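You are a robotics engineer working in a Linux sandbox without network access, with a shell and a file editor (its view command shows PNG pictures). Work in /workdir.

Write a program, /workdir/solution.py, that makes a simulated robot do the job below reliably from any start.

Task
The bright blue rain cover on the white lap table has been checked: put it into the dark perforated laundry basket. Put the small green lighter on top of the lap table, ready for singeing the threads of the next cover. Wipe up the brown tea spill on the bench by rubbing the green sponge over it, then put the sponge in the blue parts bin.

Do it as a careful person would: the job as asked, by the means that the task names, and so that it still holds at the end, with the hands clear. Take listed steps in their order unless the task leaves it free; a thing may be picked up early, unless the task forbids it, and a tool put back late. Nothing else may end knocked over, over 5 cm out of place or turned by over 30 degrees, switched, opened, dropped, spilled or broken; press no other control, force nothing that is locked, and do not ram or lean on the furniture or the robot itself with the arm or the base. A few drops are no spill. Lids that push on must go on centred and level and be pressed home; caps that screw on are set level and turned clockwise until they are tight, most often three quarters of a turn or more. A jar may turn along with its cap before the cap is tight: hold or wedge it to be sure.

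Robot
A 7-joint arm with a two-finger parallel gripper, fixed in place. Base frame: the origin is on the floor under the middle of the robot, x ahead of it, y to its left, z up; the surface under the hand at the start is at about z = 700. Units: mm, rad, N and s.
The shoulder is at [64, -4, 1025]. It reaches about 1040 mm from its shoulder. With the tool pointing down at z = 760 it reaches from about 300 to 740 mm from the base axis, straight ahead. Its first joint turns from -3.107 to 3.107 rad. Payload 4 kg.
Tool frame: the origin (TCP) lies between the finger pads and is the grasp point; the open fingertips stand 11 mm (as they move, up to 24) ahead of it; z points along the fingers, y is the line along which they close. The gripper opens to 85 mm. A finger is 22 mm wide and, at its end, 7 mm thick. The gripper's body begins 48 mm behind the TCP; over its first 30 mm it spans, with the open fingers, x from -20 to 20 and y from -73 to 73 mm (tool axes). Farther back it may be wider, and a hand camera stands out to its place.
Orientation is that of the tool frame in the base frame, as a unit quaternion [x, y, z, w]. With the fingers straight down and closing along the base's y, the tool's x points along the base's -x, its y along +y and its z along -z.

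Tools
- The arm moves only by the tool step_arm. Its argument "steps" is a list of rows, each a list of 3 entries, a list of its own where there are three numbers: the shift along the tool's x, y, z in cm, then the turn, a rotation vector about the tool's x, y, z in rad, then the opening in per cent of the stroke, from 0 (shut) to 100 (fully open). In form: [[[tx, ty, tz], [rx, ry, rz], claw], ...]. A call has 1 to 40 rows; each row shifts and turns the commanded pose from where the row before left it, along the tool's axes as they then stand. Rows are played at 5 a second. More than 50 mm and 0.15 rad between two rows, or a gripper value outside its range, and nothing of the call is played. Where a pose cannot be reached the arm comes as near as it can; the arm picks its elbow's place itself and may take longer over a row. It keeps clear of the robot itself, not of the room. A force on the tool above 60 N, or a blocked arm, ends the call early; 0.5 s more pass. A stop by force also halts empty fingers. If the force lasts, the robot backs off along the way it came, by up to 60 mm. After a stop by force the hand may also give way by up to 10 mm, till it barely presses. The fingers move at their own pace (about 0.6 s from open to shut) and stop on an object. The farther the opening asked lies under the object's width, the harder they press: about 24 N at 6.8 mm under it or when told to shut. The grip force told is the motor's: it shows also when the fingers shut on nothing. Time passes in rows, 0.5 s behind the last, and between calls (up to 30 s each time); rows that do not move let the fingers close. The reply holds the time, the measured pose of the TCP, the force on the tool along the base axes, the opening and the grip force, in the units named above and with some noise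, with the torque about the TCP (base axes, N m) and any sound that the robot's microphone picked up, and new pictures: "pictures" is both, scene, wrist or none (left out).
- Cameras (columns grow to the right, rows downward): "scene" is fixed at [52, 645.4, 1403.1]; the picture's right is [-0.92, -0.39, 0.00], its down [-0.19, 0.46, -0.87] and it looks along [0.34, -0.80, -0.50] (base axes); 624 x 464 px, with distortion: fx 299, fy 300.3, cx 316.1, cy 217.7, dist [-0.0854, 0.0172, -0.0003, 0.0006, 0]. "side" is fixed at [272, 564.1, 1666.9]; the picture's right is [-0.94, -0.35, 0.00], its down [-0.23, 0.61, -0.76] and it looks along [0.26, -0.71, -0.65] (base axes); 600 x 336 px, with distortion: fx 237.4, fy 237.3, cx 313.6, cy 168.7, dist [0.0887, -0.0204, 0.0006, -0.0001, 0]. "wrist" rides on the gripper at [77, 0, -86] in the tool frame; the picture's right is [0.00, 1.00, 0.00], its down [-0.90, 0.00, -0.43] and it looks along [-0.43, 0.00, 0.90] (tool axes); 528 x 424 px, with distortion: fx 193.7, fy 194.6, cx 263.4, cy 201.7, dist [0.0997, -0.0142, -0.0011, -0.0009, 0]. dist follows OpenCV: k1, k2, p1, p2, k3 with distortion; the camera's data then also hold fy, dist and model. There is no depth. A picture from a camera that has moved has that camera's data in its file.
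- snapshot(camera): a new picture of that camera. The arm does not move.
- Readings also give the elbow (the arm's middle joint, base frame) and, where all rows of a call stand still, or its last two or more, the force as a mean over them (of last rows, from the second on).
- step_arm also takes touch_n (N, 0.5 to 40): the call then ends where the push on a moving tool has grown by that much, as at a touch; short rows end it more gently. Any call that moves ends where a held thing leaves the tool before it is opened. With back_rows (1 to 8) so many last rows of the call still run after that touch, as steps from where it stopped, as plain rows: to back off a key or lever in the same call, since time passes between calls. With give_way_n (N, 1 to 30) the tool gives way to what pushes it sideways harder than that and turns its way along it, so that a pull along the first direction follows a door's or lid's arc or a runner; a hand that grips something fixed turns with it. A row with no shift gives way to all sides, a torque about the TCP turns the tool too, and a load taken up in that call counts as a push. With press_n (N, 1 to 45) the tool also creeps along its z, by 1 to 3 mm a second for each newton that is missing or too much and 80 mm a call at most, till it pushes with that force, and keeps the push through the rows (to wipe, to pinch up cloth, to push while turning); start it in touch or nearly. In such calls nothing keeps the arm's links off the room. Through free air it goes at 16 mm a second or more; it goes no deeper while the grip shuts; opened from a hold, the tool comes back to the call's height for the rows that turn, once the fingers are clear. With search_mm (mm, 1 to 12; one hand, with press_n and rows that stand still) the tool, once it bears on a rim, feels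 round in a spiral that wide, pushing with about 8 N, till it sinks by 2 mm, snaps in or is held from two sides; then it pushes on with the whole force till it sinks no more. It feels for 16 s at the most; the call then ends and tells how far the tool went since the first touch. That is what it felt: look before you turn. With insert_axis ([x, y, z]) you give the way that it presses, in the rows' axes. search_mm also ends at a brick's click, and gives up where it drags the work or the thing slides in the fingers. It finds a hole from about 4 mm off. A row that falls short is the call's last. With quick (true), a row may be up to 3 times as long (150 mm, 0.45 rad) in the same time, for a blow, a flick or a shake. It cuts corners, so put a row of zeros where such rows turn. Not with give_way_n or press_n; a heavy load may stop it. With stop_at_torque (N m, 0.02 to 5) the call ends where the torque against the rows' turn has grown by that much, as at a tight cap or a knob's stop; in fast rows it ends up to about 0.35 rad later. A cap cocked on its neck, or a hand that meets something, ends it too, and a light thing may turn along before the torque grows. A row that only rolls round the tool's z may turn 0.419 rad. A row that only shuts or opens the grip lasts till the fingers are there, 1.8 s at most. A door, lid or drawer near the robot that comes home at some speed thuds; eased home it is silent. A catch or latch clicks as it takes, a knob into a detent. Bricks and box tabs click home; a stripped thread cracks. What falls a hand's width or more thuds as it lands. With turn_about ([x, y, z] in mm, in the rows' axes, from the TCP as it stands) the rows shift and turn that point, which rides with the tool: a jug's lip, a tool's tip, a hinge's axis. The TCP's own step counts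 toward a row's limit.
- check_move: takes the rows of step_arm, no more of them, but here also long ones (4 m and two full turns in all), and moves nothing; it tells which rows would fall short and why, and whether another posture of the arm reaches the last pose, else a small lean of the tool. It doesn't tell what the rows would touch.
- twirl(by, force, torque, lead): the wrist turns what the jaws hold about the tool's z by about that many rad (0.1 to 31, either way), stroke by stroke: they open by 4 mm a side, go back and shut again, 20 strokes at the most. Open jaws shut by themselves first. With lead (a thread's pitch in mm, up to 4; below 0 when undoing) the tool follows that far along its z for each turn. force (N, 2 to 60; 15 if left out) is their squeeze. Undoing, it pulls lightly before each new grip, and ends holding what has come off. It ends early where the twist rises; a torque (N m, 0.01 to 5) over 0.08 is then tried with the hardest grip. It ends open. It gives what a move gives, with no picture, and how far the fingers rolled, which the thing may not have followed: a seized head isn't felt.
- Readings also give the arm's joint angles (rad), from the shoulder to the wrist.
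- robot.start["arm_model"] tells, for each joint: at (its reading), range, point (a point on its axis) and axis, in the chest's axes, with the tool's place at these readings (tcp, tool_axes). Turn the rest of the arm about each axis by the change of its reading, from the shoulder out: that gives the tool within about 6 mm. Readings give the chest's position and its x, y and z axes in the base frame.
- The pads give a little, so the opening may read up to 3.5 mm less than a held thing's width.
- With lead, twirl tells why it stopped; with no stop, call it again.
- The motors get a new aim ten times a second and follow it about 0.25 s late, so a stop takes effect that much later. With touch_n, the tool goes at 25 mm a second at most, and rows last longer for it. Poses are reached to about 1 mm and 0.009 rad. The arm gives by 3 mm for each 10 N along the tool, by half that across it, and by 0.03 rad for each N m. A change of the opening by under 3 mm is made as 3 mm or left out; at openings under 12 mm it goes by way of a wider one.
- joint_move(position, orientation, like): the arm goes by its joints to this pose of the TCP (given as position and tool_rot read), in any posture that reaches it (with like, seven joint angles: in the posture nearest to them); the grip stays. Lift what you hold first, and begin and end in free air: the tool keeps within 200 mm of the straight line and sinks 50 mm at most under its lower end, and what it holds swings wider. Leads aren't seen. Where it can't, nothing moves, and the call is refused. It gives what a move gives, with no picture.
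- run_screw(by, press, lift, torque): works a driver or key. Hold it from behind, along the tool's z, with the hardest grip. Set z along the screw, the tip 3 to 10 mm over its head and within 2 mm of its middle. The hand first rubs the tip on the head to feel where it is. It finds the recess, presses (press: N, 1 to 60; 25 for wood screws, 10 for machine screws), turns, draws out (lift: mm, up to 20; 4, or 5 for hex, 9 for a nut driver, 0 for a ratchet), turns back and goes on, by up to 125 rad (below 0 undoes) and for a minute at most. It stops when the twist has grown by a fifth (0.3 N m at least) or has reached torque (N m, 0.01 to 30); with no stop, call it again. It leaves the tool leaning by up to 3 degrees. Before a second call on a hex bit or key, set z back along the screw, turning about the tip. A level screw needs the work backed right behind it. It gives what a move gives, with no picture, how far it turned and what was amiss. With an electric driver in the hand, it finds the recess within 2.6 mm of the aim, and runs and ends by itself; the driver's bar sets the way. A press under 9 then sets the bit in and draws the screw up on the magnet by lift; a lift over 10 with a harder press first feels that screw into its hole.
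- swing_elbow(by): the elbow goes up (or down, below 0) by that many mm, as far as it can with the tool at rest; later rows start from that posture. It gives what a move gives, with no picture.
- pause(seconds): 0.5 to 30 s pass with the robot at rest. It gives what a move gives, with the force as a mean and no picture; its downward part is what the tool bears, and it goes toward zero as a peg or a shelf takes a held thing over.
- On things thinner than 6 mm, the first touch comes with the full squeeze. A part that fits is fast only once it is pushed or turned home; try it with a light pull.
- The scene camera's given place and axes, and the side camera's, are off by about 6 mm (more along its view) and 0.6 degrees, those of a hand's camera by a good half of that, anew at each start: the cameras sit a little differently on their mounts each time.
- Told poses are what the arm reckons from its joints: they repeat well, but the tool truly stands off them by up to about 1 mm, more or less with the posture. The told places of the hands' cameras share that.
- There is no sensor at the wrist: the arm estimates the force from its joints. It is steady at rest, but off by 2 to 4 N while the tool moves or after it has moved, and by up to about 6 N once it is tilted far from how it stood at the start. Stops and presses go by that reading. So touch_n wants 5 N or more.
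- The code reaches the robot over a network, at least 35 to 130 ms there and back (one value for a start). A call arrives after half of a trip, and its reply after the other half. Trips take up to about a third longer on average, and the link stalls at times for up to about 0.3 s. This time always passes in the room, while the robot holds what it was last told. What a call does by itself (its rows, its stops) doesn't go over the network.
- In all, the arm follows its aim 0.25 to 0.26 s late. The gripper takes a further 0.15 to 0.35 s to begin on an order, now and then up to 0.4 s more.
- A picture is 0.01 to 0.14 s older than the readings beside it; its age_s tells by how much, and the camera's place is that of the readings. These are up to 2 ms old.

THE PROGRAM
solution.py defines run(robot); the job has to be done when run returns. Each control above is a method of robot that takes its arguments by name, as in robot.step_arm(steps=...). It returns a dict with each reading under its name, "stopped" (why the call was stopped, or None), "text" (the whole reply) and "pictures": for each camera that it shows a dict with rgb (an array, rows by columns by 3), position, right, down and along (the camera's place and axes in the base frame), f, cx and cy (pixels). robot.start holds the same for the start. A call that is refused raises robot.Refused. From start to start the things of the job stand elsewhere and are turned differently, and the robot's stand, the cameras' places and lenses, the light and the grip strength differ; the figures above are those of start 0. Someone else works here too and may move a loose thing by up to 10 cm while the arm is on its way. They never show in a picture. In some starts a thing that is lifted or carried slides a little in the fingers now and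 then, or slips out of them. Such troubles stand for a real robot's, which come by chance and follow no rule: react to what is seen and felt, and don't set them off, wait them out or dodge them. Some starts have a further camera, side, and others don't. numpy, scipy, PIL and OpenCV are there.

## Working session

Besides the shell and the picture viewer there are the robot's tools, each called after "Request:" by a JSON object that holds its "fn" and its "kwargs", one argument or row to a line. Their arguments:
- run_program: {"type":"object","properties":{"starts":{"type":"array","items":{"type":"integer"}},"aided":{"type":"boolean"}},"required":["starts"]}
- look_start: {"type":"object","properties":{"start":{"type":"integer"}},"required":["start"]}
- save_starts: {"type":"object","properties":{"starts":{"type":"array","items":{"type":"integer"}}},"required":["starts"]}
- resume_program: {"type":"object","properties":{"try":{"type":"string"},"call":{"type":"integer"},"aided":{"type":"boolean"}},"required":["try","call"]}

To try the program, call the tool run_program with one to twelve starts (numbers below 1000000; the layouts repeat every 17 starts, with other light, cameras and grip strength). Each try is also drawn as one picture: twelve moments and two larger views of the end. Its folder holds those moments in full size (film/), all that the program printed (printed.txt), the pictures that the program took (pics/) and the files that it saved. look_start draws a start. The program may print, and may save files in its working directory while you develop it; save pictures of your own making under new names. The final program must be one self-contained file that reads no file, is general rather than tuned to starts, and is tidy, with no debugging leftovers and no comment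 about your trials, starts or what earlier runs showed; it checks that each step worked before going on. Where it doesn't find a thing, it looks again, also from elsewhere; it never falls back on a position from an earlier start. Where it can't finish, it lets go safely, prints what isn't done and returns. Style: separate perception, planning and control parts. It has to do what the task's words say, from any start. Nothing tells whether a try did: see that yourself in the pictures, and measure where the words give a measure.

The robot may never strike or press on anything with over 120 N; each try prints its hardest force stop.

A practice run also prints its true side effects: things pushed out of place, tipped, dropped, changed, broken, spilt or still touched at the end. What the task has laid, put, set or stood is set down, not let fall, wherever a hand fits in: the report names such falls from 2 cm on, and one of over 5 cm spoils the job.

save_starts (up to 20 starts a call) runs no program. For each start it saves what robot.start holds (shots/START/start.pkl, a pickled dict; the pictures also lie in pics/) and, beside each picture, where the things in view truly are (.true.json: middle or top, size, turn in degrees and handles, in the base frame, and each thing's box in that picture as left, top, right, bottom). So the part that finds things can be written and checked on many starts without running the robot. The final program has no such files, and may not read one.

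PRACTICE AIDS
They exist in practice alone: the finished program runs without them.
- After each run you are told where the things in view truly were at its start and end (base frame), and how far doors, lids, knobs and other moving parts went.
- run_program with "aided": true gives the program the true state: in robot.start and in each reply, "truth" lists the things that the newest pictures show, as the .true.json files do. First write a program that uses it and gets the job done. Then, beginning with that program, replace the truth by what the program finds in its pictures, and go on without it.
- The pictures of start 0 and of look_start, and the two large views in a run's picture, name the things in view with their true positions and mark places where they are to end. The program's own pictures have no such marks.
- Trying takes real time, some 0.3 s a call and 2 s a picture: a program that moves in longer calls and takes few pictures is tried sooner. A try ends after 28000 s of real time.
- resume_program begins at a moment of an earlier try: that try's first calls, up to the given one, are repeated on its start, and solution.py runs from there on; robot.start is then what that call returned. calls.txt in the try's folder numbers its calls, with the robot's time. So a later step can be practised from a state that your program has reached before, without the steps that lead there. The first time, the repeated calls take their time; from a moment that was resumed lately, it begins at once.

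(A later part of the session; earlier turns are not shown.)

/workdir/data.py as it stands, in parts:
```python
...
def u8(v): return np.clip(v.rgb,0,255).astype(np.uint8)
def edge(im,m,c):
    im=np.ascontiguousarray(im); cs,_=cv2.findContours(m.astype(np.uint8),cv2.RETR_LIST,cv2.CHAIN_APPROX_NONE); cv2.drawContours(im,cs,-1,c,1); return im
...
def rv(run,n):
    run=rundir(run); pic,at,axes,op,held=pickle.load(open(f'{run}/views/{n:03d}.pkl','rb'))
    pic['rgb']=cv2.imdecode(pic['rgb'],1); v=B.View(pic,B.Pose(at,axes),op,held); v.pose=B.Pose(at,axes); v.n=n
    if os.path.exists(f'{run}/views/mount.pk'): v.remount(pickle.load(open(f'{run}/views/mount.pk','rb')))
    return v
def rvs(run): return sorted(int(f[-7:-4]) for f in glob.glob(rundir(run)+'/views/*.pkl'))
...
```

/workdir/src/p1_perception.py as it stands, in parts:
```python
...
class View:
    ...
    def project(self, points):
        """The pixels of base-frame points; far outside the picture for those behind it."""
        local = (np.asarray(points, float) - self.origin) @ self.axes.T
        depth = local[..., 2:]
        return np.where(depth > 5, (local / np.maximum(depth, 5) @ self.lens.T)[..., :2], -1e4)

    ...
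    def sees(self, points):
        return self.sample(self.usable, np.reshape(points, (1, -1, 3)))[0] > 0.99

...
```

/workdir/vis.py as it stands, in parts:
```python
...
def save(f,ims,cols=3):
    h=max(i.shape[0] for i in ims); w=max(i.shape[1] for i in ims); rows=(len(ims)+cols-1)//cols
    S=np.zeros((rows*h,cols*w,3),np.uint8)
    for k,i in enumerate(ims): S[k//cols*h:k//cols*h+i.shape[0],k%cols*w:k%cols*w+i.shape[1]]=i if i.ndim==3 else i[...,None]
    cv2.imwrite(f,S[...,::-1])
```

```bash
cd /workdir && cat src/p3*.py src/p4*.py
```

```text
# ======================================================================================
# Control
# ======================================================================================

class Arm:
    """Turns poses into calls to the robot, and keeps its newest reading."""

    STROKE = 85.0
    TOUCH = 6.0

    def __init__(self, robot):
        self.robot, self.reading = robot, robot.start
        self.asked = min(self.opening, self.STROKE)

    @property
    def pose(self):
        return pose_of(self.reading)

    @property
    def opening(self):
        return float(self.reading["gripper_width"])

    @property
    def squeezing(self):
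        """Whether the fingers press on something other than each other."""
        return self.opening > 0.7 and self.reading["gripper_force"] > 1.5

    def row(self, shift=(0, 0, 0), twist=(0, 0, 0)):
        return [[float(x) / 10 for x in shift], [float(x) for x in twist], 100 * self.asked / self.STROKE]

    def rows(self, path, step):
        rows, here = [], self.pose
        for pose in path:
            shift, twist = pose.at - here.at, here.turn_to(pose)
            count = int(np.ceil(max(np.linalg.norm(shift) / step, np.linalg.norm(twist) / 0.14) - 1e-3))
            for i in range(count):
                axes = here.axes @ turn(twist, i / count)
                rows.append(self.row(shift @ axes / count, twist / count))
            here = pose
        return rows

    def play(self, rows, **options):
        """Play rows; tells whether they ended at a touch, and raises at any other stop."""
        for first in range(0, len(rows), 40):
            self.reading = self.robot.step_arm(steps=rows[first:first + 40], **options)
            stop = self.reading["stopped"]
            if stop and "as much as was asked" in stop:
                return True
            if stop:
                raise Setback(stop.split(";")[0])
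        return False

    def follow(self, path, step=36):
        self.play(self.rows(path, step))
        if distance(self.pose.at, path[-1].at) > 12 or np.linalg.norm(self.pose.turn_to(path[-1])) > 0.1:
            raise Setback("the arm fell short of a pose")

    def feel(self, path, tolerance):
        """Creep along a path till something is touched; tells how far its end was still off."""
        for _ in range(4):
            before = self.pose.at
            left = [pose for pose in path[:-1] if pose.at[2] < before[2] - 1] + path[-1:]
            touched = self.play(self.rows(left, 20), touch_n=self.TOUCH)
            remaining = distance(self.pose.at, path[-1].at)
            if not touched or remaining < tolerance or distance(self.pose.at, before) < 6:
                break
        return remaining

    @property
    def push(self):
        """The force that the tool reads against its fingers' direction."""
        return float(-np.array(self.reading["force"]) @ self.pose.axes[:, 2])

    def rub(self, path, force):
        """Follow a level path at the present height, pressing down all the way."""
        height = self.pose.at[2]
        self.play(self.rows([pose.raised(height - pose.at[2]) for pose in path], 12), press_n=force)

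    def grip(self, opening):
        self.asked = float(np.clip(opening, 0, self.STROKE))
        self.play([self.row()] * 3)

    def reposture(self, pose, angles):
        self.reading = self.robot.joint_move(
            position=pose.at.tolist(), orientation=Rotation.from_matrix(pose.axes).as_quat().tolist(),
            like=angles.tolist())

    def picture(self):
        return self.robot.snapshot(camera="wrist")["pictures"]["wrist"]


# ======================================================================================
# The job
# ======================================================================================

class Job:
    """The four steps, each checked by a look and tried afresh when it has not worked."""

    TRIES = 6
    WIPE_FORCE = 6.0
    PINCH_OPENING = 60.0

    def __init__(self, robot):
        self.arm, self.planner = Arm(robot), Planner(robot.start)
        self.room = self.planner.room
        self.troubles = (Setback, robot.Refused)
        self.mount = np.zeros(6)
        self.overview = []
        self.load = None
        self.spill = None

    def run(self):
        steps = [("look round", self.look_round),
                 ("put the rain cover into the laundry basket", self.stow_cover),
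                 ("put the lighter on the lap table", self.lay_lighter),
                 ("wipe up the tea spill", self.wipe_spill),
                 ("put the sponge in the parts bin", self.bin_sponge)]
        undone = []
        for name, step in steps:
            if (undone and not self.overview) or not self.persist(name, step):
                undone.append(name)
        self.withdraw()
        print("Not done: " + "; ".join(undone) if undone else "The job is done.")

    def persist(self, name, step):
        for attempt in range(self.TRIES):
            try:
                if attempt and step != self.look_round:
                    self.recover(attempt)
                step(attempt)
                return True
            except self.troubles as trouble:
                print(f"Could not {name} at try {attempt + 1}: {trouble}")
        self.let_go()
        return False

    # ---- Moving and looking

    def go(self, pose):
        self.arm.follow(self.planner.route(self.arm.pose, pose, self.arm.opening, self.load))

    def rise(self, height):
        if height > 0:
            self.arm.follow(self.planner.column(self.arm.pose, height)[1:])

    def lower(self, pose, tolerance):
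        """Go straight down to a pose by touch; tells how far above it the hand came to rest."""
        path = self.planner.column(pose, max(self.arm.pose.at[2] - pose.at[2], 0))[::-1]
        return self.arm.feel(path, tolerance)

    def look(self):
        held = self.load.thing.size[0] if isinstance(self.load, Grip) else 50.0 * bool(self.load)
        view = View(self.arm.picture(), self.arm.pose, self.arm.opening, held)
        view.remount(self.mount)
        if isinstance(self.load, Dangle):
            view.overlook(view.bright_blue)
        return view

    def look_from(self, poses):
        views = []
        for pose in poses:
            self.go(pose)
            views.append(self.look())
        return views

    def look_at(self, target, span, aside=50):
        """Two views of a place from so far off, beginning on the side where the hand is."""
        poses = self.planner.vantages(target, span, aside, self.arm.opening, self.load)
        return self.look_from(sorted(poses, key=lambda pose: distance(pose.at, self.arm.pose.at)))

    def survey(self, attempt):
        """Views of the whole bench; going by the joints keeps the elbow up all the way."""
        with suppress(Setback):
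            self.rise(Planner.SURVEY_HEIGHT - self.arm.pose.at[2])
        if self.arm.pose.at[2] < Planner.SURVEY_HEIGHT - 60:
            raise Setback("the hand is too low to swing round")
        if self.arm.asked < Arm.STROKE - 3:
            self.arm.grip(Arm.STROKE)
        views = []
        for pose in self.planner.survey(again=attempt % 2):
            self.arm.reposture(pose, self.planner.linkage.posture(pose)[0])
            views.append(self.look())
        return views

    def look_round(self, attempt):
        """Learn how the hand camera is mounted, and map the room."""
        views = self.survey(attempt)
        self.mount = mount_error(views)
        for view in views:
            view.remount(self.mount)
        self.map_room(views)
        if attempt < 2 and not (self.room.table and self.room.basket and self.room.bin):
            raise Setback("the lap table, the basket or the bin is not in sight")

    def map_room(self, views):
        room = self.room
        room.table = find_table(views) or room.table
        room.basket = find_basket(views) or room.basket
        room.bin = find_bin(views) or room.bin
        room.bottle = find_bottle(views, room.open_bench) or room.bottle
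        self.overview = views

    def needed(self, thing, name):
        if thing is None:
            raise Setback(f"the {name} is not in sight")
        return thing

    # ---- Holding, recovering and letting go

    def holding(self):
        """Whether the load is felt, or, if it is too soft to be felt for sure, seen."""
        return self.arm.squeezing or (bool(self.load.soft_colours) and between_fingers(
            self.look(), self.arm.pose, self.load.soft_colours))

    def check_hold(self):
        if not self.holding():
            raise Setback("the hand is empty")

    def release(self, opening):
        self.arm.grip(opening)
        self.load = None

    def recover(self, attempt):
        """Get clear; unless the hand still has its load, look at everything again."""
        with suppress(Setback):
            self.rise(max(BENCH + 180 - self.arm.pose.at[2], 30))
        if self.load and not self.holding():
            self.load = None
        if not self.load:
            self.map_room(self.survey(attempt))

    def let_go(self):
        """Set down what the hand holds where it was taken from, or else where the hand is."""
        if not self.load:
            return
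        home, opening = self.load.pose, self.arm.opening + 30
        with suppress(*self.troubles):
            self.go(self.planner.hover(home, self.load.length if isinstance(self.load, Dangle) else 60))
        with suppress(*self.troubles):
            here = self.arm.pose
            self.lower(here.raised(BENCH + 15 - here.at[2]), 0)
        with suppress(*self.troubles):
            self.release(opening)
            self.rise(80)
        self.load = None

    def withdraw(self):
        with suppress(*self.troubles):
            self.go(self.planner.survey()[1])

    # ---- The cover

    def cover_in_basket(self, views):
        basket = self.room.basket
        inside = locate_cover(views, lambda at: basket.inset(at) > 30 and BENCH < at[2] < basket.top - 40)
        return inside is not None and not cover_on_rim(views, basket)

    def find_cover(self):
        """The cover and the places it may be at: on the lap table, or where it has fallen."""
        table = self.needed(self.room.table, "lap table")
        cloth = find_cloth(self.overview, grid_round(table.foot, 400, table.top + 15, 5), self.room.over_table)
        if cloth and cloth.depth.max() > 22:
            return cloth, self.room.over_table

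        def within_reach(points):
            return self.planner.linkage.radius(points) < 950

        rough = self.needed(locate_cover(self.overview, lambda at: within_reach(at) and at[2] > BENCH - 20), "cover")
        views = self.look_at(rough, 360)
        near = self.needed(locate_cover(views, lambda at: distance(at, rough) < 150), "cover")
        level = BENCH + 15 if near[2] < BENCH + 80 else near[2] - 15
        return self.needed(find_cloth(views, grid_round(near, 220, level, 4), within_reach), "cover"), within_reach

    def take_cover(self, attempt):
        cloth, allowed = self.find_cover()
        self.arm.grip(self.PINCH_OPENING)
        for _ in range(4):
            grid = grid_round(cloth.middle, 300, cloth.middle[2], 4)
            cloth = self.needed(find_cloth(self.look_at(cloth.middle, 320, 40), grid, allowed), "cover")
            pinch = self.planner.pinch(cloth, self.PINCH_OPENING, attempt)
            self.go(self.planner.hover(pinch, 70))
            if cloth_is_there(self.look(), cloth):
                self.lower(pinch, 14)
                if cloth_is_there(self.look(), cloth):
                    break
                self.rise(70)
        else:
            raise Setback("the cover does not stay in one place")
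        self.rise(3)
        self.arm.grip(0)
        self.load = Dangle(pinch, np.linalg.norm(cloth.points - pinch.at, axis=1).max() + 25)
        self.rise(self.load.length + 30)
        self.check_hold()

    def stow_cover(self, attempt):
        basket = self.needed(self.room.basket, "basket")
        if attempt and not self.load and self.cover_in_basket(self.look_into_basket()):
            return
        if not self.load:
            self.take_cover(attempt)
        for _ in range(3):
            drop = self.planner.into_basket(self.PINCH_OPENING)
            self.go(self.planner.hover(drop, basket.top + self.load.length + 35 - drop.at[2]))
            self.check_hold()
            seen = self.needed(find_basket([self.look()]), "basket")
            if distance(seen.foot, basket.foot) < 25:
                break
            basket = self.room.basket = seen
        way_in = self.planner.column(drop, self.arm.pose.at[2] - drop.at[2])[::-1]
        self.arm.follow([pose for pose in way_in if pose.at[2] > basket.top + 30], 20)
        if self.lower(drop, 10) > 70:
            raise Setback("something is in the way into the basket")
        self.release(self.PINCH_OPENING)
        self.rise(basket.top + 80 - self.arm.pose.at[2])
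        if not self.cover_in_basket(self.look_into_basket()):
            raise Setback("the cover is not seen inside the basket")

    def look_into_basket(self):
        basket = self.room.basket
        return self.look_at(basket.foot + 0.4 * basket.size[2] * UP, 460, 60)

    # ---- The lighter and the sponge

    def find(self, kind):
        """Where the overview has a small thing: on the bench, or else on the lap table."""
        box = find_box(self.overview, kind, BENCH, self.room.open_bench)
        if not box and self.room.table:
            box = find_box(self.overview, kind, self.room.table.top, self.room.over_table)
        return self.needed(box, kind.name)

    def find_near(self, views, kind, box):
        return find_box(views, kind, box.foot[2], lambda foot: distance(foot, box.foot) < 160)

    def take(self, kind, box):
        """Close in on a small thing, looking again on the way, then grip and lift it."""
        opening = min(max(look.size[1] for look in kind.looks) + 24, Arm.STROKE)
        self.arm.grip(opening)
        height = 140
        for _ in range(8):
            grasp = self.planner.grasp(box, kind, opening, self.arm.pose)
            self.go(self.planner.hover(grasp, height))
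            seen = self.find_near([self.look()], kind, box)
            if not seen and height < 140:
                height = 140
                continue
            self.needed(seen, kind.name)
            drift = distance(seen.foot, box.foot) + 30 * abs(wrap(seen.yaw - box.yaw, np.pi))
            box = seen
            if height < 140 and drift < 6:
                grasp = self.planner.grasp(box, kind, opening, self.arm.pose)
                self.go(grasp.raised(box.size[2] + 15))
                if self.lower(grasp, 3) < 4 and box_is_there(self.look(), box, kind):
                    break
                self.rise(50)
            height = 55 if drift < 40 else 140
        else:
            raise Setback(f"the {kind.name} does not stay in one place")
        self.arm.grip(kind.squeeze * box.size[1])
        self.load = Grip(self.arm.pose, box, kind, self.arm.opening)
        if not self.holding() or self.arm.opening > box.size[1] + 14:
            self.release(opening)
            raise Setback(f"the fingers did not close on the {kind.name}")
        self.rise(45)
        self.check_hold()

    def set_down(self, pose, opening):
        """Lower the load till it bears on what is under it, and only then let go."""
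        self.check_hold()
        self.touch_down(pose)
        self.release(opening)

    def touch_down(self, pose):
        if self.lower(pose.raised(-12), 22) > 34:
            raise Setback("something is in the way down")

    def lighter_on_table(self, views):
        table = self.room.table = refit_table(views, self.room.table)
        return green_within(views, table, table.top + 8, 100)

    def lay_lighter(self, attempt):
        self.needed(self.room.table, "lap table")
        if attempt and not self.load and self.lighter_on_table(self.look_at_table()):
            return
        if not self.load:
            self.take(LIGHTER, self.find(LIGHTER))
        place = self.planner.onto_table(self.load)
        self.go(self.planner.hover(place, 40))
        self.set_down(place, self.load.opening + 24)
        self.rise(70)
        if not self.lighter_on_table(self.look_at_table()):
            raise Setback("the lighter is not seen on the middle of the lap table")

    def look_at_table(self):
        return self.look_at(self.room.table.foot + TABLE[2] * UP, 340)

    def take_sponge(self):
        box = self.find(SPONGE)
        if self.room.bin:
            self.look_at_bin()
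        self.take(SPONGE, box)

    def look_at_bin(self):
        """Map the bin and the bottle beside it afresh; gives the bin if it was seen."""
        room = self.room
        views = self.look_at(room.bin.foot + 60 * UP, 400, 130 if self.load else 60)
        seen = find_bin(views, room.bin)
        room.bin = seen or room.bin
        room.bottle = if_moved(room.bottle, find_bottle(views, room.open_bench))
        return seen

    def wipe_spill(self, attempt):
        if self.spill is None:
            rough = self.needed(find_spill(self.overview, self.room.open_bench), "spill").mean(axis=0)
            views = self.look_at(rough, 280)
            self.spill = self.needed(find_spill(views, lambda at: distance(at, rough) < 40), "spill")
        if not self.load:
            self.take_sponge()
        path = self.planner.wipe(self.load, self.spill, attempt)
        self.go(self.planner.hover(path[0], 25))
        force = max(self.arm.push + self.WIPE_FORCE, 3.0)
        self.touch_down(path[0])
        self.arm.rub(path[1:], force)
        self.rise(30)
        left, share_seen = spill_left(self.look_at(self.spill.mean(axis=0), 220), self.spill)
        if len(left) > 12:
            self.spill = np.vstack([self.spill, left])
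            raise Setback("some tea is left")
        if share_seen < 0.9:
            raise Setback("the wiped place is not in sight")

    def sponge_in_bin(self):
        parts_bin = self.room.bin
        return green_within(self.look_at(parts_bin.foot, 380, 25), parts_bin, BENCH + 25, 0)

    def bin_sponge(self, attempt):
        self.needed(self.room.bin, "parts bin")
        if attempt and not self.load and self.sponge_in_bin():
            return
        if not self.load:
            self.take_sponge()
        opening = self.load.thing.size[1] + 10
        self.needed(self.look_at_bin(), "parts bin")
        place = self.planner.into_bin(self.load, opening)
        self.go(self.planner.hover(place, BIN[2] + 25))
        if bin_has_moved(self.look(), self.room.bin):
            raise Setback("the parts bin has been moved")
        self.set_down(place, opening)
        self.rise(BIN[2] + 40)
        if not self.sponge_in_bin():
            raise Setback("the sponge is not seen in the parts bin")


def run(robot):
    Job(robot).run()
```

```bash
cd /workdir && cat data.py devtail.py ed.py sv.py t10.py && ls runs | tr '\n' ' '
```

```text
import pickle, glob, re, numpy as np
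from vis import *
def surveys():
    out={}
    for f in glob.glob('runs/00[67]_start*/survey.pkl'):
        s=int(re.search(r'start(\d+)',f).group(1)); d=pickle.load(open(f,'rb'))
        T={}
        for v in d['views']:
            for t in v['truth']: T[t['name']]=t
        for t in d['start']['truth']: T[t['name']]=t
        d['T']=T; out[s]=d
    return dict(sorted(out.items()))
import built as B
from scipy.spatial.transform import Rotation as Rot
def mkview(pic,rd):
    return B.View(pic,B.Pose(np.array(rd['position']),Rot.from_quat(rd['tool_rot']).as_matrix()),rd['gripper_width'])
def views(d): return [mkview(v['pic'],v['reading']) for v in d['views']]+[mkview(d['start']['pictures']['wrist'],d['start'])]
def u8(v): return np.clip(v.rgb,0,255).astype(np.uint8)
def edge(im,m,c):
    im=np.ascontiguousarray(im); cs,_=cv2.findContours(m.astype(np.uint8),cv2.RETR_LIST,cv2.CHAIN_APPROX_NONE); cv2.drawContours(im,cs,-1,c,1); return im
import os
def rundir(k):
    return sorted(glob.glob(f'/workdir/runs/*_start{k}'))[-1] if isinstance(k,int) else k
def rv(run,n):
    run=rundir(run); pic,at,axes,op,held=pickle.load(open(f'{run}/views/{n:03d}.pkl','rb'))
    pic['rgb']=cv2.imdecode(pic['rgb'],1); v=B.View(pic,B.Pose(at,axes),op,held); v.pose=B.Pose(at,axes); v.n=n
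    if os.path.exists(f'{run}/views/mount.pk'): v.remount(pickle.load(open(f'{run}/views/mount.pk','rb')))
    return v
def rvs(run): return sorted(int(f[-7:-4]) for f in glob.glob(rundir(run)+'/views/*.pkl'))
def show(vs,f='v/a.png',cols=4,scale=0.75,masks=()):
    ims=[]
    for v in vs:
        im=edge(u8(v),v.usable,(255,255,0))
        for m in masks: im=edge(im,getattr(v,m) if isinstance(m,str) else m(v),(255,0,255))
        cv2.putText(im,str(getattr(v,'n','')),(5,20),0,0.7,(255,0,0),2)
        ims.append(cv2.resize(im,None,fx=scale,fy=scale,interpolation=cv2.INTER_AREA))
    save(f,ims,cols)


# ---- dev only
def _instrument():
    import time, pickle, os, traceback
    log = open("log.txt", "w", buffering=1)
    np.set_printoptions(precision=2, suppress=True, linewidth=200)
    def short(v):
        if isinstance(v, Pose):
            return f"P({v.at.round(1)} z{v.axes[:,2].round(2)} x{v.axes[:,0].round(2)})"
        if isinstance(v, Thing): return f"T({v.foot.round(1)} yaw {np.degrees(v.yaw):.0f} w{v.size[1]} m{v.match:.2f})"
        if isinstance(v, Cloth): return f"Cloth({v.middle.round()} d{v.depth.max():.0f} n{len(v.points)})"
        if isinstance(v, np.ndarray): return str(v.round(3)) if v.size < 10 else f"A{v.shape}{v.reshape(-1, v.shape[-1]).mean(0).round() if len(v) else ''}"
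        if isinstance(v, list): return f"[{len(v)}: {short(v[0])} .. {short(v[-1])}]" if v else "[]"
        if isinstance(v, tuple): return "(" + ", ".join(short(x) for x in v) + ")"
        return str(v)[:100]
    def wrapf(owner, name):
        f = owner[name] if isinstance(owner, dict) else getattr(owner, name)
        def g(*a, **k):
            t = time.process_time()
            try: r = f(*a, **k)
            except Exception as e:
                log.write(f"  {name} RAISED {e!r}\n"); raise
            log.write(f"  {name} -> {short(r)} ({time.process_time()-t:.1f}s)\n"); return r
        if isinstance(owner, dict): owner[name] = g
        else: setattr(owner, name, g)
    G = globals()
    for n in list(G):
        if callable(G[n]) and (n.startswith("find_") or n in "mount_error locate_cover cloth_is_there box_is_there between_fingers spill_left cover_on_rim bin_has_moved green_within refit_table".split()): wrapf(G, n)
    for n in "grasp pinch into_basket onto_table into_bin wipe".split(): wrapf(Planner, n)
    def margin(name, f):
        g = G[name]
        def h(*a):
            try: log.write(f"  MARGIN {name} {f(*a):.2f}\n")
            except Exception as e: log.write(f"  MARGIN {name} {e!r}\n")
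            return g(*a)
        G[name] = h
    def m_cloth(view, cloth):
        inner = cloth.points[cloth.depth > 0.15 * cloth.depth.max()]; inner = inner[view.sees(inner)]
        return view.sample(closed(view.bright_blue, 7), inner[None]).mean()
    def m_box(view, box, kind):
        top = box.to_base(level_grid((-0.3, 0.31), (-0.3, 0.31), 1.0, 0.1) * box.size)
        return max(view.sample(getattr(view, look.colour), top).mean() for look in kind.looks)
    def m_green(views, thing, z, margin):
        grid = grid_round(thing.foot, 0.6 * thing.size[0], z, 3); green, seen = vote(views, "leaf_green", grid)
        return ((green > 0.9) & (seen > 0.9) & (thing.inset(grid) > margin)).sum() * 9
    margin("cloth_is_there", m_cloth); margin("box_is_there", m_box); margin("green_within", m_green)
    state = dict(n=0)
    os.makedirs("views", exist_ok=True)
    _init, _remount = View.__init__, View.remount
    def init(s, picture, pose, opening, held=0.0):
        pic = dict(picture); pic["rgb"] = cv2.imencode(".png", np.asarray(pic["rgb"]))[1]
        pickle.dump((pic, pose.at, pose.axes, opening, held), open(f"views/{state['n']:03d}.pkl", "wb"))
        _init(s, picture, pose, opening, held)
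    View.__init__ = init
    _me = G["mount_error"]
    def me(views):
        r = _me(views); pickle.dump(r, open("views/mount.pk", "wb")); return r
    G["mount_error"] = me
    class Spy:
        def __init__(s, r):
            s.r, s.start, s.Refused = r, dict(r.start), r.Refused
        def __getattr__(s, name):
            def call(**k):
                r = getattr(s.r, name)(**k); state["n"] += 1
                if name == "snapshot":
                    log.write(f"#{state['n']} snapshot\n"); return r
                opts = {a: b for a, b in k.items() if a not in ("steps", "position", "orientation", "like")}
                extra = [l for l in r["text"].split("\n") if l.split(":")[0] not in ("clock", "position", "tool_rot", "force", "torque", "gripper_width", "gripper_force", "joint angles", "elbow", "chest position", "chest axes") and "joints allow" not in l]
                log.write(f"#{state['n']} {name} {len(k.get('steps', []))} {opts} t{r.get('clock')} {r.get('position')} F{r.get('force')} w{r.get('gripper_width')}/{r.get('gripper_force')} q{np.round(r.get('joint angles', []), 2)} {extra or ''}\n")
                return r
            return call
    return Spy, log
_run = run
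def run(robot):
    Spy, log = _instrument()
    import builtins
    def p(*a): log.write("PRINT " + " ".join(map(str, a)) + "\n"); builtins.print(*a)
    globals()["print"] = p
    _run(Spy(robot))
import glob
p0,p1,p2,p3,p4=sorted(glob.glob('/workdir/src/p*.py'))
def sub(f,a,b):
    s=open(f).read(); assert s.count(a)==1,(f,s.count(a),a); open(f,'w').write(s.replace(a,b))
def between(f,a,b,new):
    s=open(f).read(); assert s.count(a)==1,(s.count(a),a); i=s.index(a); j=s.index(b,i+1); open(f,'w').write(s[:i]+new+s[j:])
import sys
from data import *
run=int(sys.argv[1]) if sys.argv[1].isdigit() else sys.argv[1]
ns=[int(a) for a in sys.argv[2:] if a.isdigit()]; ms=[a for a in sys.argv[2:] if not a.isdigit()]
show([rv(run,n) for n in ns],masks=ms,cols=min(4,len(ns)),scale=0.75 if len(ns)>3 else 1)
from data import *
import time
S=surveys(); M=pickle.load(open('mount.pkl','rb'))
for s,d in S.items():
    T=d['T']; vs=views(d)[:7]
    for v in vs: v.remount(M[s])
    t0=time.time()
    sh=np.array(T['scouring sponge']['centre'])-[330,-330,713]
    table=B.Thing(np.array([800,0,700.])+sh,np.pi/2,B.TABLE)
    ok=lambda p: 120<p[0]<800 and table.inset(p)<0
    L=B.find_box(vs,B.LIGHTER,700,ok); P=B.find_box(vs,B.SPONGE,700,ok); t1=time.time()
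    sp=B.find_spill(vs,ok)
    bn=B.Thing(np.array([*T['parts bin']['centre'][:2],700]),np.radians(T['parts bin']['yaw']-90),B.BIN)
    bo=B.find_bottle(vs,lambda p: ok(p) and bn.inset(p)<-20)
    c=B.locate_cover(vs,lambda p: np.hypot(p[0]-60,p[1])<1000 and p[2]>690)
    cl=B.find_cloth(vs,B.grid_round(table.foot,350,965,5),lambda g: table.inset(g)>0)
    e=lambda b,n:None if b is None else ((b.foot-T[n]['centre'])[:2].round(),round(b.match,2),b.size[1])
    print(s,'L',e(L,'thread lighter'),'S',e(P,'scouring sponge'),'spill',None if sp is None else ((sp.mean(0)-sh)[:2].round(),np.ptp(sp,axis=0)[:2]),'bot',None if bo is None else (bo.foot-sh-[508,-408,700])[:2].round(),'cov',None if c is None else (c-sh).round(),(cl.middle-sh).round(),cl.depth.max().round(),'t %.1f %.1f'%(t1-t0,time.time()-t1))
002_start0 003_start0 004_start0 005_start0 006_start17 006_start18 006_start19 006_start20 006_start21 006_start22 006_start23 006_start24 006_start25 007_start26 007_start27 007_start28 007_start29 007_start30 007_start31 007_start32 007_start33 008_start34 009_start35 009_start41 010_start36 010_start37 010_start38 010_start42 011_start39 011_start40 011_start43 011_start44 011_start45 011_start46 011_start47 011_start48 011_start49 011_start50 011_start51 011_start52 012_start53 012_start54 012_start55 012_start56 012_start57 012_start58 012_start59 012_start60 012_start61 012_start62 012_start66 012_start69 
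```

```bash
cd /workdir && cat > t18.py <<'E'
from data import *
import sys
L=np.array([525,218,710.])
ims=[]
for n in rvs(60):
    if n<84: continue
    v=rv(60,n)
    if not v.sees(L)[0]: continue
    u=v.project(L).round().astype(int)
    im=u8(v); im2=edge(im.copy(),v.leaf_green,(255,0,255))
    pad=lambda a: np.pad(a,((40,40),(40,40),(0,0)))[u[1]+10:u[1]+70,u[0]+10:u[0]+70]
    c=np.vstack([cv2.resize(pad(a),None,fx=4,fy=4,interpolation=cv2.INTER_NEAREST) for a in (im,im2)])
    cv2.putText(c,str(n),(5,20),0,0.7,(255,0,0),2); ims.append(c)
print(len(ims))
save('v/a.png',ims[:12],6)
E
python t18.py; sed -n '/#7[0-9] /,/#100/p' runs/012_start60/log.txt | cut -c1-220 | head -70
```

```text
28
#70 snapshot
  refit_table -> T([806.1 299.  700. ] yaw 90 w400.0 m0.90) (0.1s)
  MARGIN green_within 0.00
  green_within -> False (0.0s)
  find_box -> T([297.  175.6 700. ] yaw 9 w24.0 m0.77) (0.8s)
#71 step_arm 3 {} t130.0 [702.4, 202.8, 1170.1] F[0.8, 0.2, -0.5] w48.0/0.1 q[ 0.25  0.65 -0.12  0.61  0.05  1.48  0.06] ['mean force: [0.83, 0.23, -0.48]']
  grasp -> P([295.4 175.4 727.7] z[ 0.1   0.02 -1.  ] x[0.98 0.15 0.1 ]) (0.1s)
#72 step_arm 19 {} t134.4 [296.8, 174.5, 866.3] F[1.2, 0.3, 0.9] w48.0/0.0 q[ 0.57  0.22 -0.13  2.33  0.17  0.51 -0.69] 
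#73 snapshot
  find_box -> T([296.1 175.8 700. ] yaw 7 w24.0 m0.90) (0.0s)
  grasp -> P([294.5 175.6 727.7] z[ 0.1   0.01 -1.  ] x[0.99 0.12 0.1 ]) (0.1s)
#74 step_arm 4 {} t136.0 [294.1, 176.2, 782.7] F[0.8, -0.8, 0.2] w48.0/0.1 q[ 0.72  0.48  0.03  2.43  0.28  0.15 -0.85] 
#75 snapshot
  find_box -> T([296.9 175.1 700. ] yaw 8 w24.0 m0.87) (0.0s)
  grasp -> P([295.3 174.8 727.7] z[ 0.1   0.01 -1.  ] x[0.99 0.13 0.1 ]) (0.1s)
#76 step_arm 2 {} t137.1 [295.6, 175.3, 754.5] F[-0.1, -0.5, -0.6] w48.0/0.0 q[ 0.75  0.59  0.08  2.45  0.3   0.02 -0.85] 
#77 step_arm 2 {'touch_n': 6.0} t138.8 [295.6, 174.3, 727.8] F[0.4, -0.2, 1.6] w48.0/0.1 q[ 0.78  0.69  0.13  2.46  0.29 -0.09 -0.84] 
#78 snapshot
  MARGIN box_is_there 1.00
  box_is_there -> True (0.0s)
#79 step_arm 3 {} t140.4 [295.6, 174.3, 728.1] F[0.2, -0.5, 2.0] w24.0/27.0 q[ 0.78  0.69  0.13  2.46  0.29 -0.09 -0.84] ['mean force: [0.26, -0.37, 1.82]']
#80 step_arm 2 {} t141.3 [295.5, 173.8, 773.4] F[-0.8, -0.6, -0.3] w24.0/26.2 q[ 0.72  0.52  0.05  2.44  0.29  0.1  -0.83] 
  onto_table -> P([729.1 178.5 978.1] z[ 0.1   0.03 -0.99] x[0.96 0.26 0.1 ]) (0.2s)
#81 step_arm 25 {} t145.9 [563.1, 216.5, 1016.0] F[-0.1, -1.2, -0.1] w0.0/20.5 q[ 0.38  0.53 -0.07  1.25  0.06  1.27 -0.23] ['heard: thud', 'stopped in row 20: the held thing left the tool; the commanded pose is now the 
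PRINT Could not put the lighter on the lap table at try 2: stopped in row 20: the held thing left the tool
#82 step_arm 2 {} t146.9 [563.1, 216.3, 1046.0] F[0.6, 0.0, -0.8] w0.0/21.1 q[ 0.38  0.52 -0.07  1.18  0.06  1.36 -0.22] 
#83 step_arm 5 {} t148.4 [563.5, 216.5, 1179.8] F[1.0, -0.7, -0.5] w0.0/21.0 q[ 0.39  0.56 -0.06  0.67  0.06  1.82 -0.21] 
#84 step_arm 3 {} t150.4 [562.7, 216.7, 1180.2] F[0.1, 0.3, -0.3] w85.2/0.1 q[ 0.39  0.56 -0.06  0.67  0.06  1.82 -0.21] ['mean force: [-0.14, 0.27, 0.0]']
#85 joint_move 0 {} t153.7 [299.4, 420.1, 1179.6] F[1.7, -0.4, 0.8] w85.2/0.0 q[ 1.15  0.38  0.02  0.96  0.13  1.73 -1.1 ] 
#86 snapshot
#87 joint_move 0 {} t157.4 [389.6, 29.6, 1179.6] F[1.3, 0.1, 0.0] w85.2/0.1 q[ 0.13 -0.06  0.03  1.5   0.02  1.55 -0.1 ] 
#88 snapshot
#89 joint_move 0 {} t161.4 [309.6, -359.9, 1179.4] F[1.0, 0.3, 1.5] w85.2/0.0 q[-1.12  0.25 -0.09  1.15 -0.11  1.66  1.02] 
#90 snapshot
#91 joint_move 0 {} t165.3 [436.2, -387.5, 1240.2] F[-2.2, -0.2, 2.1] w85.2/0.1 q[-0.89  0.01 -0.09  1.52  0.    0.81  0.  ] 
#92 snapshot
#93 joint_move 0 {} t167.4 [561.1, -200.3, 1239.7] F[-1.0, 0.8, 1.0] w85.2/0.1 q[-0.65  0.02 -0.26  1.52 -0.    0.8   0.  ] 
#94 snapshot
#95 joint_move 0 {} t170.0 [599.1, 27.3, 1240.4] F[-0.7, -2.0, 0.7] w85.2/0.0 q[-0.39  0.02 -0.45  1.52  0.03  0.8  -0.02] 
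#96 snapshot
#97 joint_move 0 {} t173.0 [539.0, 249.6, 1240.5] F[0.7, -2.1, 0.7] w85.2/0.0 q[ 0.27  0.02 -0.21  1.52  0.02  0.8  -0.01] 
#98 snapshot
  find_table -> T([802.1 297.5 700. ] yaw 92 w400.0 m0.89) (0.1s)
  find_basket -> T([ 772.3 -318.5  700. ] yaw -0 w422.0 m0.91) (0.2s)
  find_bin -> T([ 276.6 -251.8  700. ] yaw 425 w150.0 m0.96) (0.3s)
  find_bottle -> T([ 510.8 -111.4  700. ] yaw 0 w66.0 m1.00) (0.0s)
#99 step_arm 6 {} t175.6 [661.5, 294.5, 1169.5] F[0.3, -0.8, 0.2] w85.2/0.0 q[ 0.41  0.64 -0.16  0.65  0.15  1.46 -0.13] 
#100 snapshot
```

View /workdir/v/a.png

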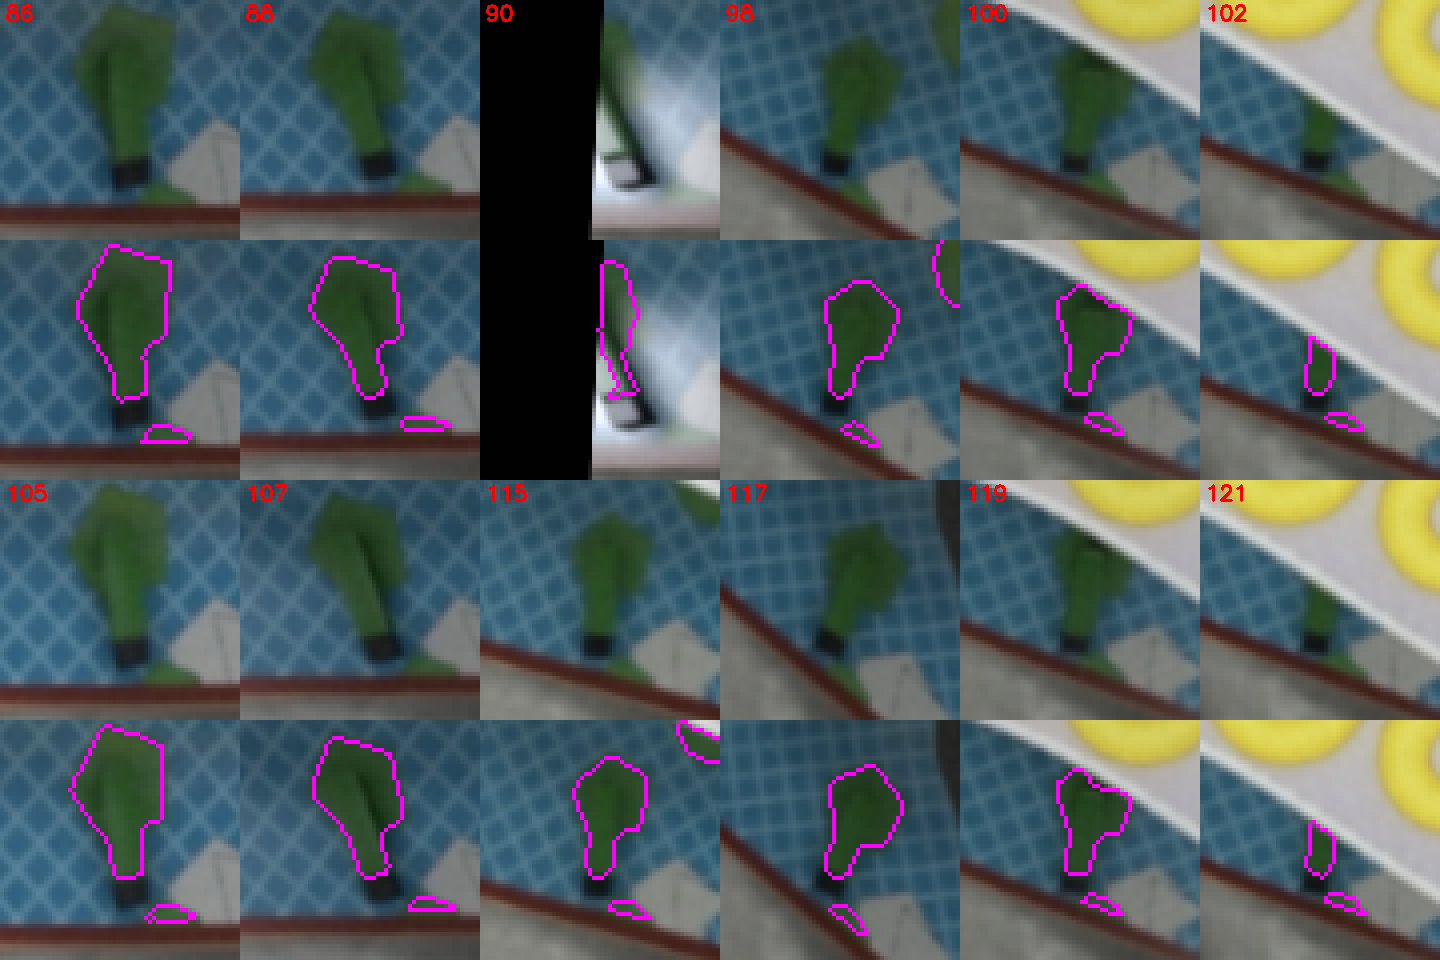

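```bash
cd /workdir && python sv.py 60 42 44 47 49 73 75 78 68 2>&1 | tail -1; grep -h -B1 -A0 "PRINT Could" runs/01[12]_*/log.txt | cut -c1-200; grep -l "left the tool" runs/01[12]_*/log.txt; ls runs/012_start60/views | tr '\n' ' '
```

```text
FileNotFoundError: [Errno 2] No such file or directory: '/workdir/runs/012_start60/views/042.pkl'
#47 step_arm 40 {} t99.6 [270.5, 269.0, 1001.0] F[0.1, 0.1, -1.7] w0.0/31.1 q[ 0.77  0.02 -0.35  2.05  0.31  0.92 -1.11] ['heard: thud', 'stopped in row 14: the held thing left the tool; the commanded
PRINT Could not put the lighter on the lap table at try 1: stopped in row 14: the held thing left the tool
--
#47 step_arm 36 {} t98.0 [491.5, 82.6, 1017.8] F[0.3, 0.5, -0.3] w0.0/25.0 q[-0.18  0.24 -0.43  1.73  0.11  1.   -0.03] ['heard: thud', 'stopped in row 21: the held thing left the tool; the commanded 
PRINT Could not put the lighter on the lap table at try 1: stopped in row 21: the held thing left the tool
--
  into_basket -> P([ 774.3 -265.   835. ] z[ 0.19 -0.07 -0.98] x[ 0.92 -0.34  0.2 ]) (0.1s)
PRINT Could not put the rain cover into the laundry basket at try 1: no clear way for the hand
--
  into_basket -> P([ 774.3 -265.   835. ] z[ 0.19 -0.07 -0.98] x[ 0.92 -0.34  0.2 ]) (0.1s)
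PRINT Could not put the rain cover into the laundry basket at try 2: no clear way for the hand
--
  into_basket -> P([ 774.3 -265.   835. ] z[ 0.19 -0.07 -0.98] x[ 0.92 -0.34  0.2 ]) (0.1s)
PRINT Could not put the rain cover into the laundry basket at try 3: no clear way for the hand
--
  into_basket -> P([ 774.3 -265.   835. ] z[ 0.19 -0.07 -0.98] x[ 0.92 -0.34  0.2 ]) (0.1s)
PRINT Could not put the rain cover into the laundry basket at try 4: no clear way for the hand
--
  into_basket -> P([ 774.3 -265.   835. ] z[ 0.19 -0.07 -0.98] x[ 0.92 -0.34  0.2 ]) (0.1s)
PRINT Could not put the rain cover into the laundry basket at try 5: no clear way for the hand
--
  into_basket -> P([ 774.3 -265.   835. ] z[ 0.19 -0.07 -0.98] x[ 0.92 -0.34  0.2 ]) (0.1s)
PRINT Could not put the rain cover into the laundry basket at try 6: no clear way for the hand
--
#49 step_arm 4 {'touch_n': 6.0} t109.8 [800.5, 149.0, 1017.1] F[-0.1, -0.7, -0.3] w0.0/19.1 q[ 0.17  1.02 -0.17  0.34  0.14  1.49 -0.03] ['stopped in row 1: the held thing left the tool; the commanded
PRINT Could not put the lighter on the lap table at try 1: stopped in row 1: the held thing left the tool
--
#47 step_arm 26 {} t98.2 [783.3, 0.8, 1018.6] F[-1.6, -0.9, 0.0] w0.0/24.8 q[-0.02  0.87 -0.06  0.65  0.06  1.33 -0.06] ['stopped in row 26: the held thing left the tool; the commanded pose is now the
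PRINT Could not put the lighter on the lap table at try 1: stopped in row 26: the held thing left the tool
--
  find_box -> None (0.0s)
PRINT Could not put the lighter on the lap table at try 1: the lighter is not in sight
--
#81 step_arm 25 {} t145.9 [563.1, 216.5, 1016.0] F[-0.1, -1.2, -0.1] w0.0/20.5 q[ 0.38  0.53 -0.07  1.25  0.06  1.27 -0.23] ['heard: thud', 'stopped in row 20: the held thing left the tool; the comman
PRINT Could not put the lighter on the lap table at try 2: stopped in row 20: the held thing left the tool
--
  find_box -> None (0.4s)
PRINT Could not put the lighter on the lap table at try 3: the lighter is not in sight
--
  find_box -> None (0.4s)
PRINT Could not put the lighter on the lap table at try 4: the lighter is not in sight
--
  find_box -> None (0.4s)
PRINT Could not put the lighter on the lap table at try 5: the lighter is not in sight
--
  find_box -> None (0.4s)
PRINT Could not put the lighter on the lap table at try 6: the lighter is not in sight
--
#47 step_arm 23 {} t97.9 [740.3, 295.6, 1020.4] F[-0.5, -1.7, 3.5] w0.0/28.4 q[ 0.34  0.95 -0.29  0.5   0.26  1.41 -0.08] ['stopped in row 23: the held thing left the tool; the commanded pose is now t
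PRINT Could not put the lighter on the lap table at try 1: stopped in row 23: the held thing left the tool
runs/011_start43/log.txt
runs/011_start45/log.txt
runs/011_start50/log.txt
runs/012_start54/log.txt
runs/012_start60/log.txt
runs/012_start61/log.txt
002.pkl 004.pkl 006.pkl 008.pkl 010.pkl 012.pkl 014.pkl 017.pkl 019.pkl 021.pkl 023.pkl 028.pkl 034.pkl 036.pkl 039.pkl 041.pkl 044.pkl 047.pkl 049.pkl 054.pkl 056.pkl 058.pkl 060.pkl 062.pkl 064.pkl 066.pkl 068.pkl 070.pkl 073.pkl 075.pkl 078.pkl 086.pkl 088.pkl 090.pkl 092.pkl 094.pkl 096.pkl 098.pkl 100.pkl 102.pkl 105.pkl 107.pkl 109.pkl 111.pkl 113.pkl 115.pkl 117.pkl 119.pkl 121.pkl 124.pkl 126.pkl 128.pkl 130.pkl 132.pkl 134.pkl 136.pkl 138.pkl 140.pkl 143.pkl 145.pkl 147.pkl 149.pkl 151.pkl 153.pkl 155.pkl 157.pkl 159.pkl 161.pkl 163.pkl 165.pkl 167.pkl 170.pkl 172.pkl 175.pkl 184.pkl 186.pkl 188.pkl 190.pkl 192.pkl 197.pkl 199.pkl mount.pk 
```

View /workdir/v/a.png

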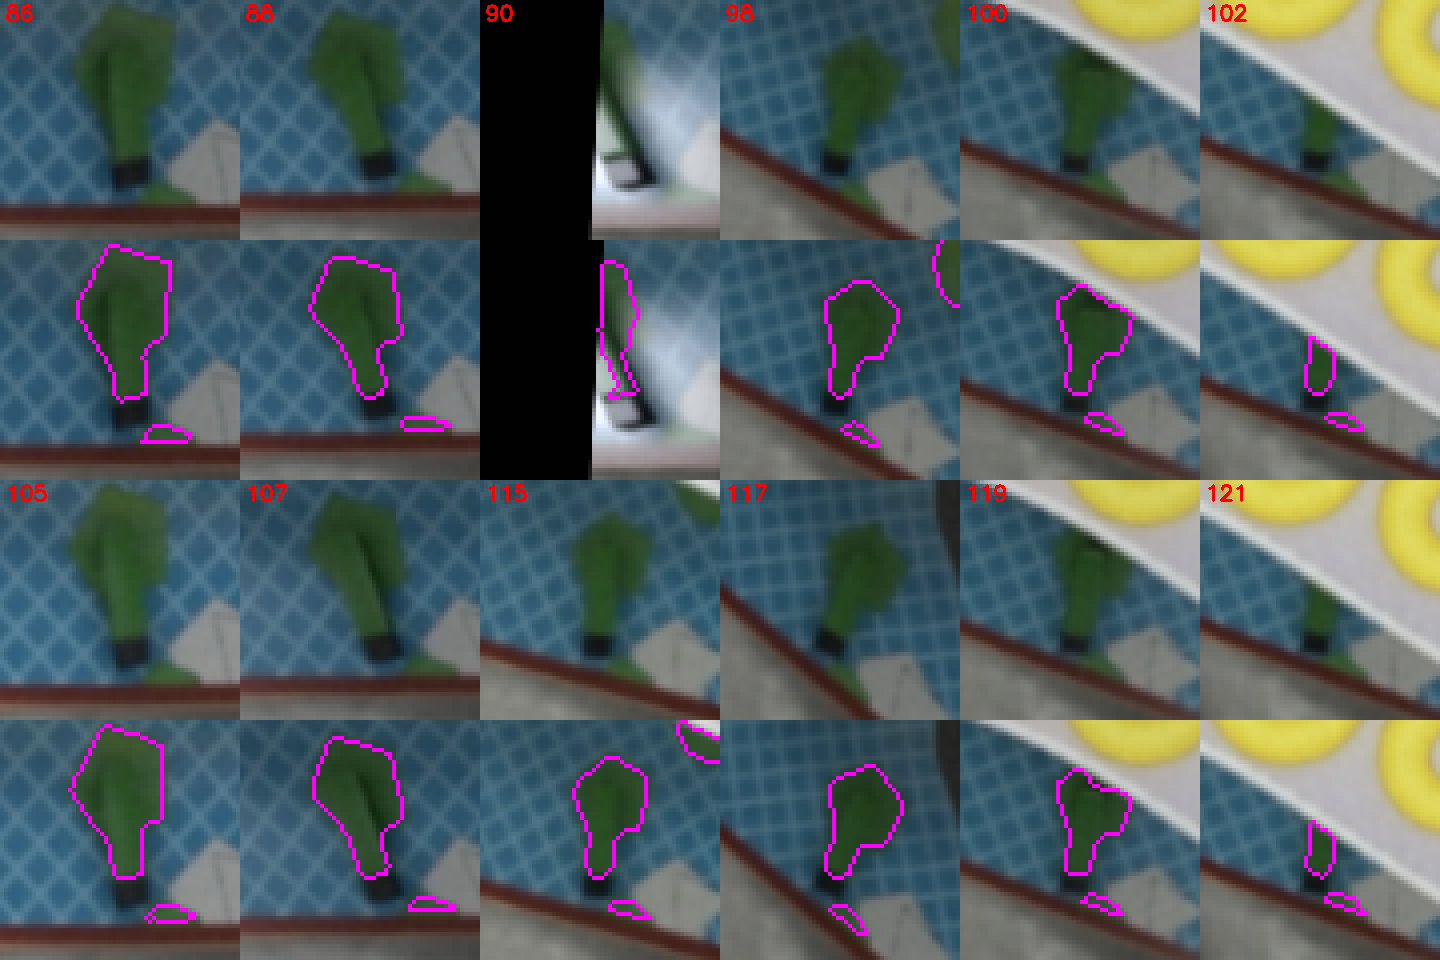

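```bash
cd /workdir && python sv.py 60 41 44 47 49 73 75 78 68 2>&1 | tail -1
```

```text
(no output)
```

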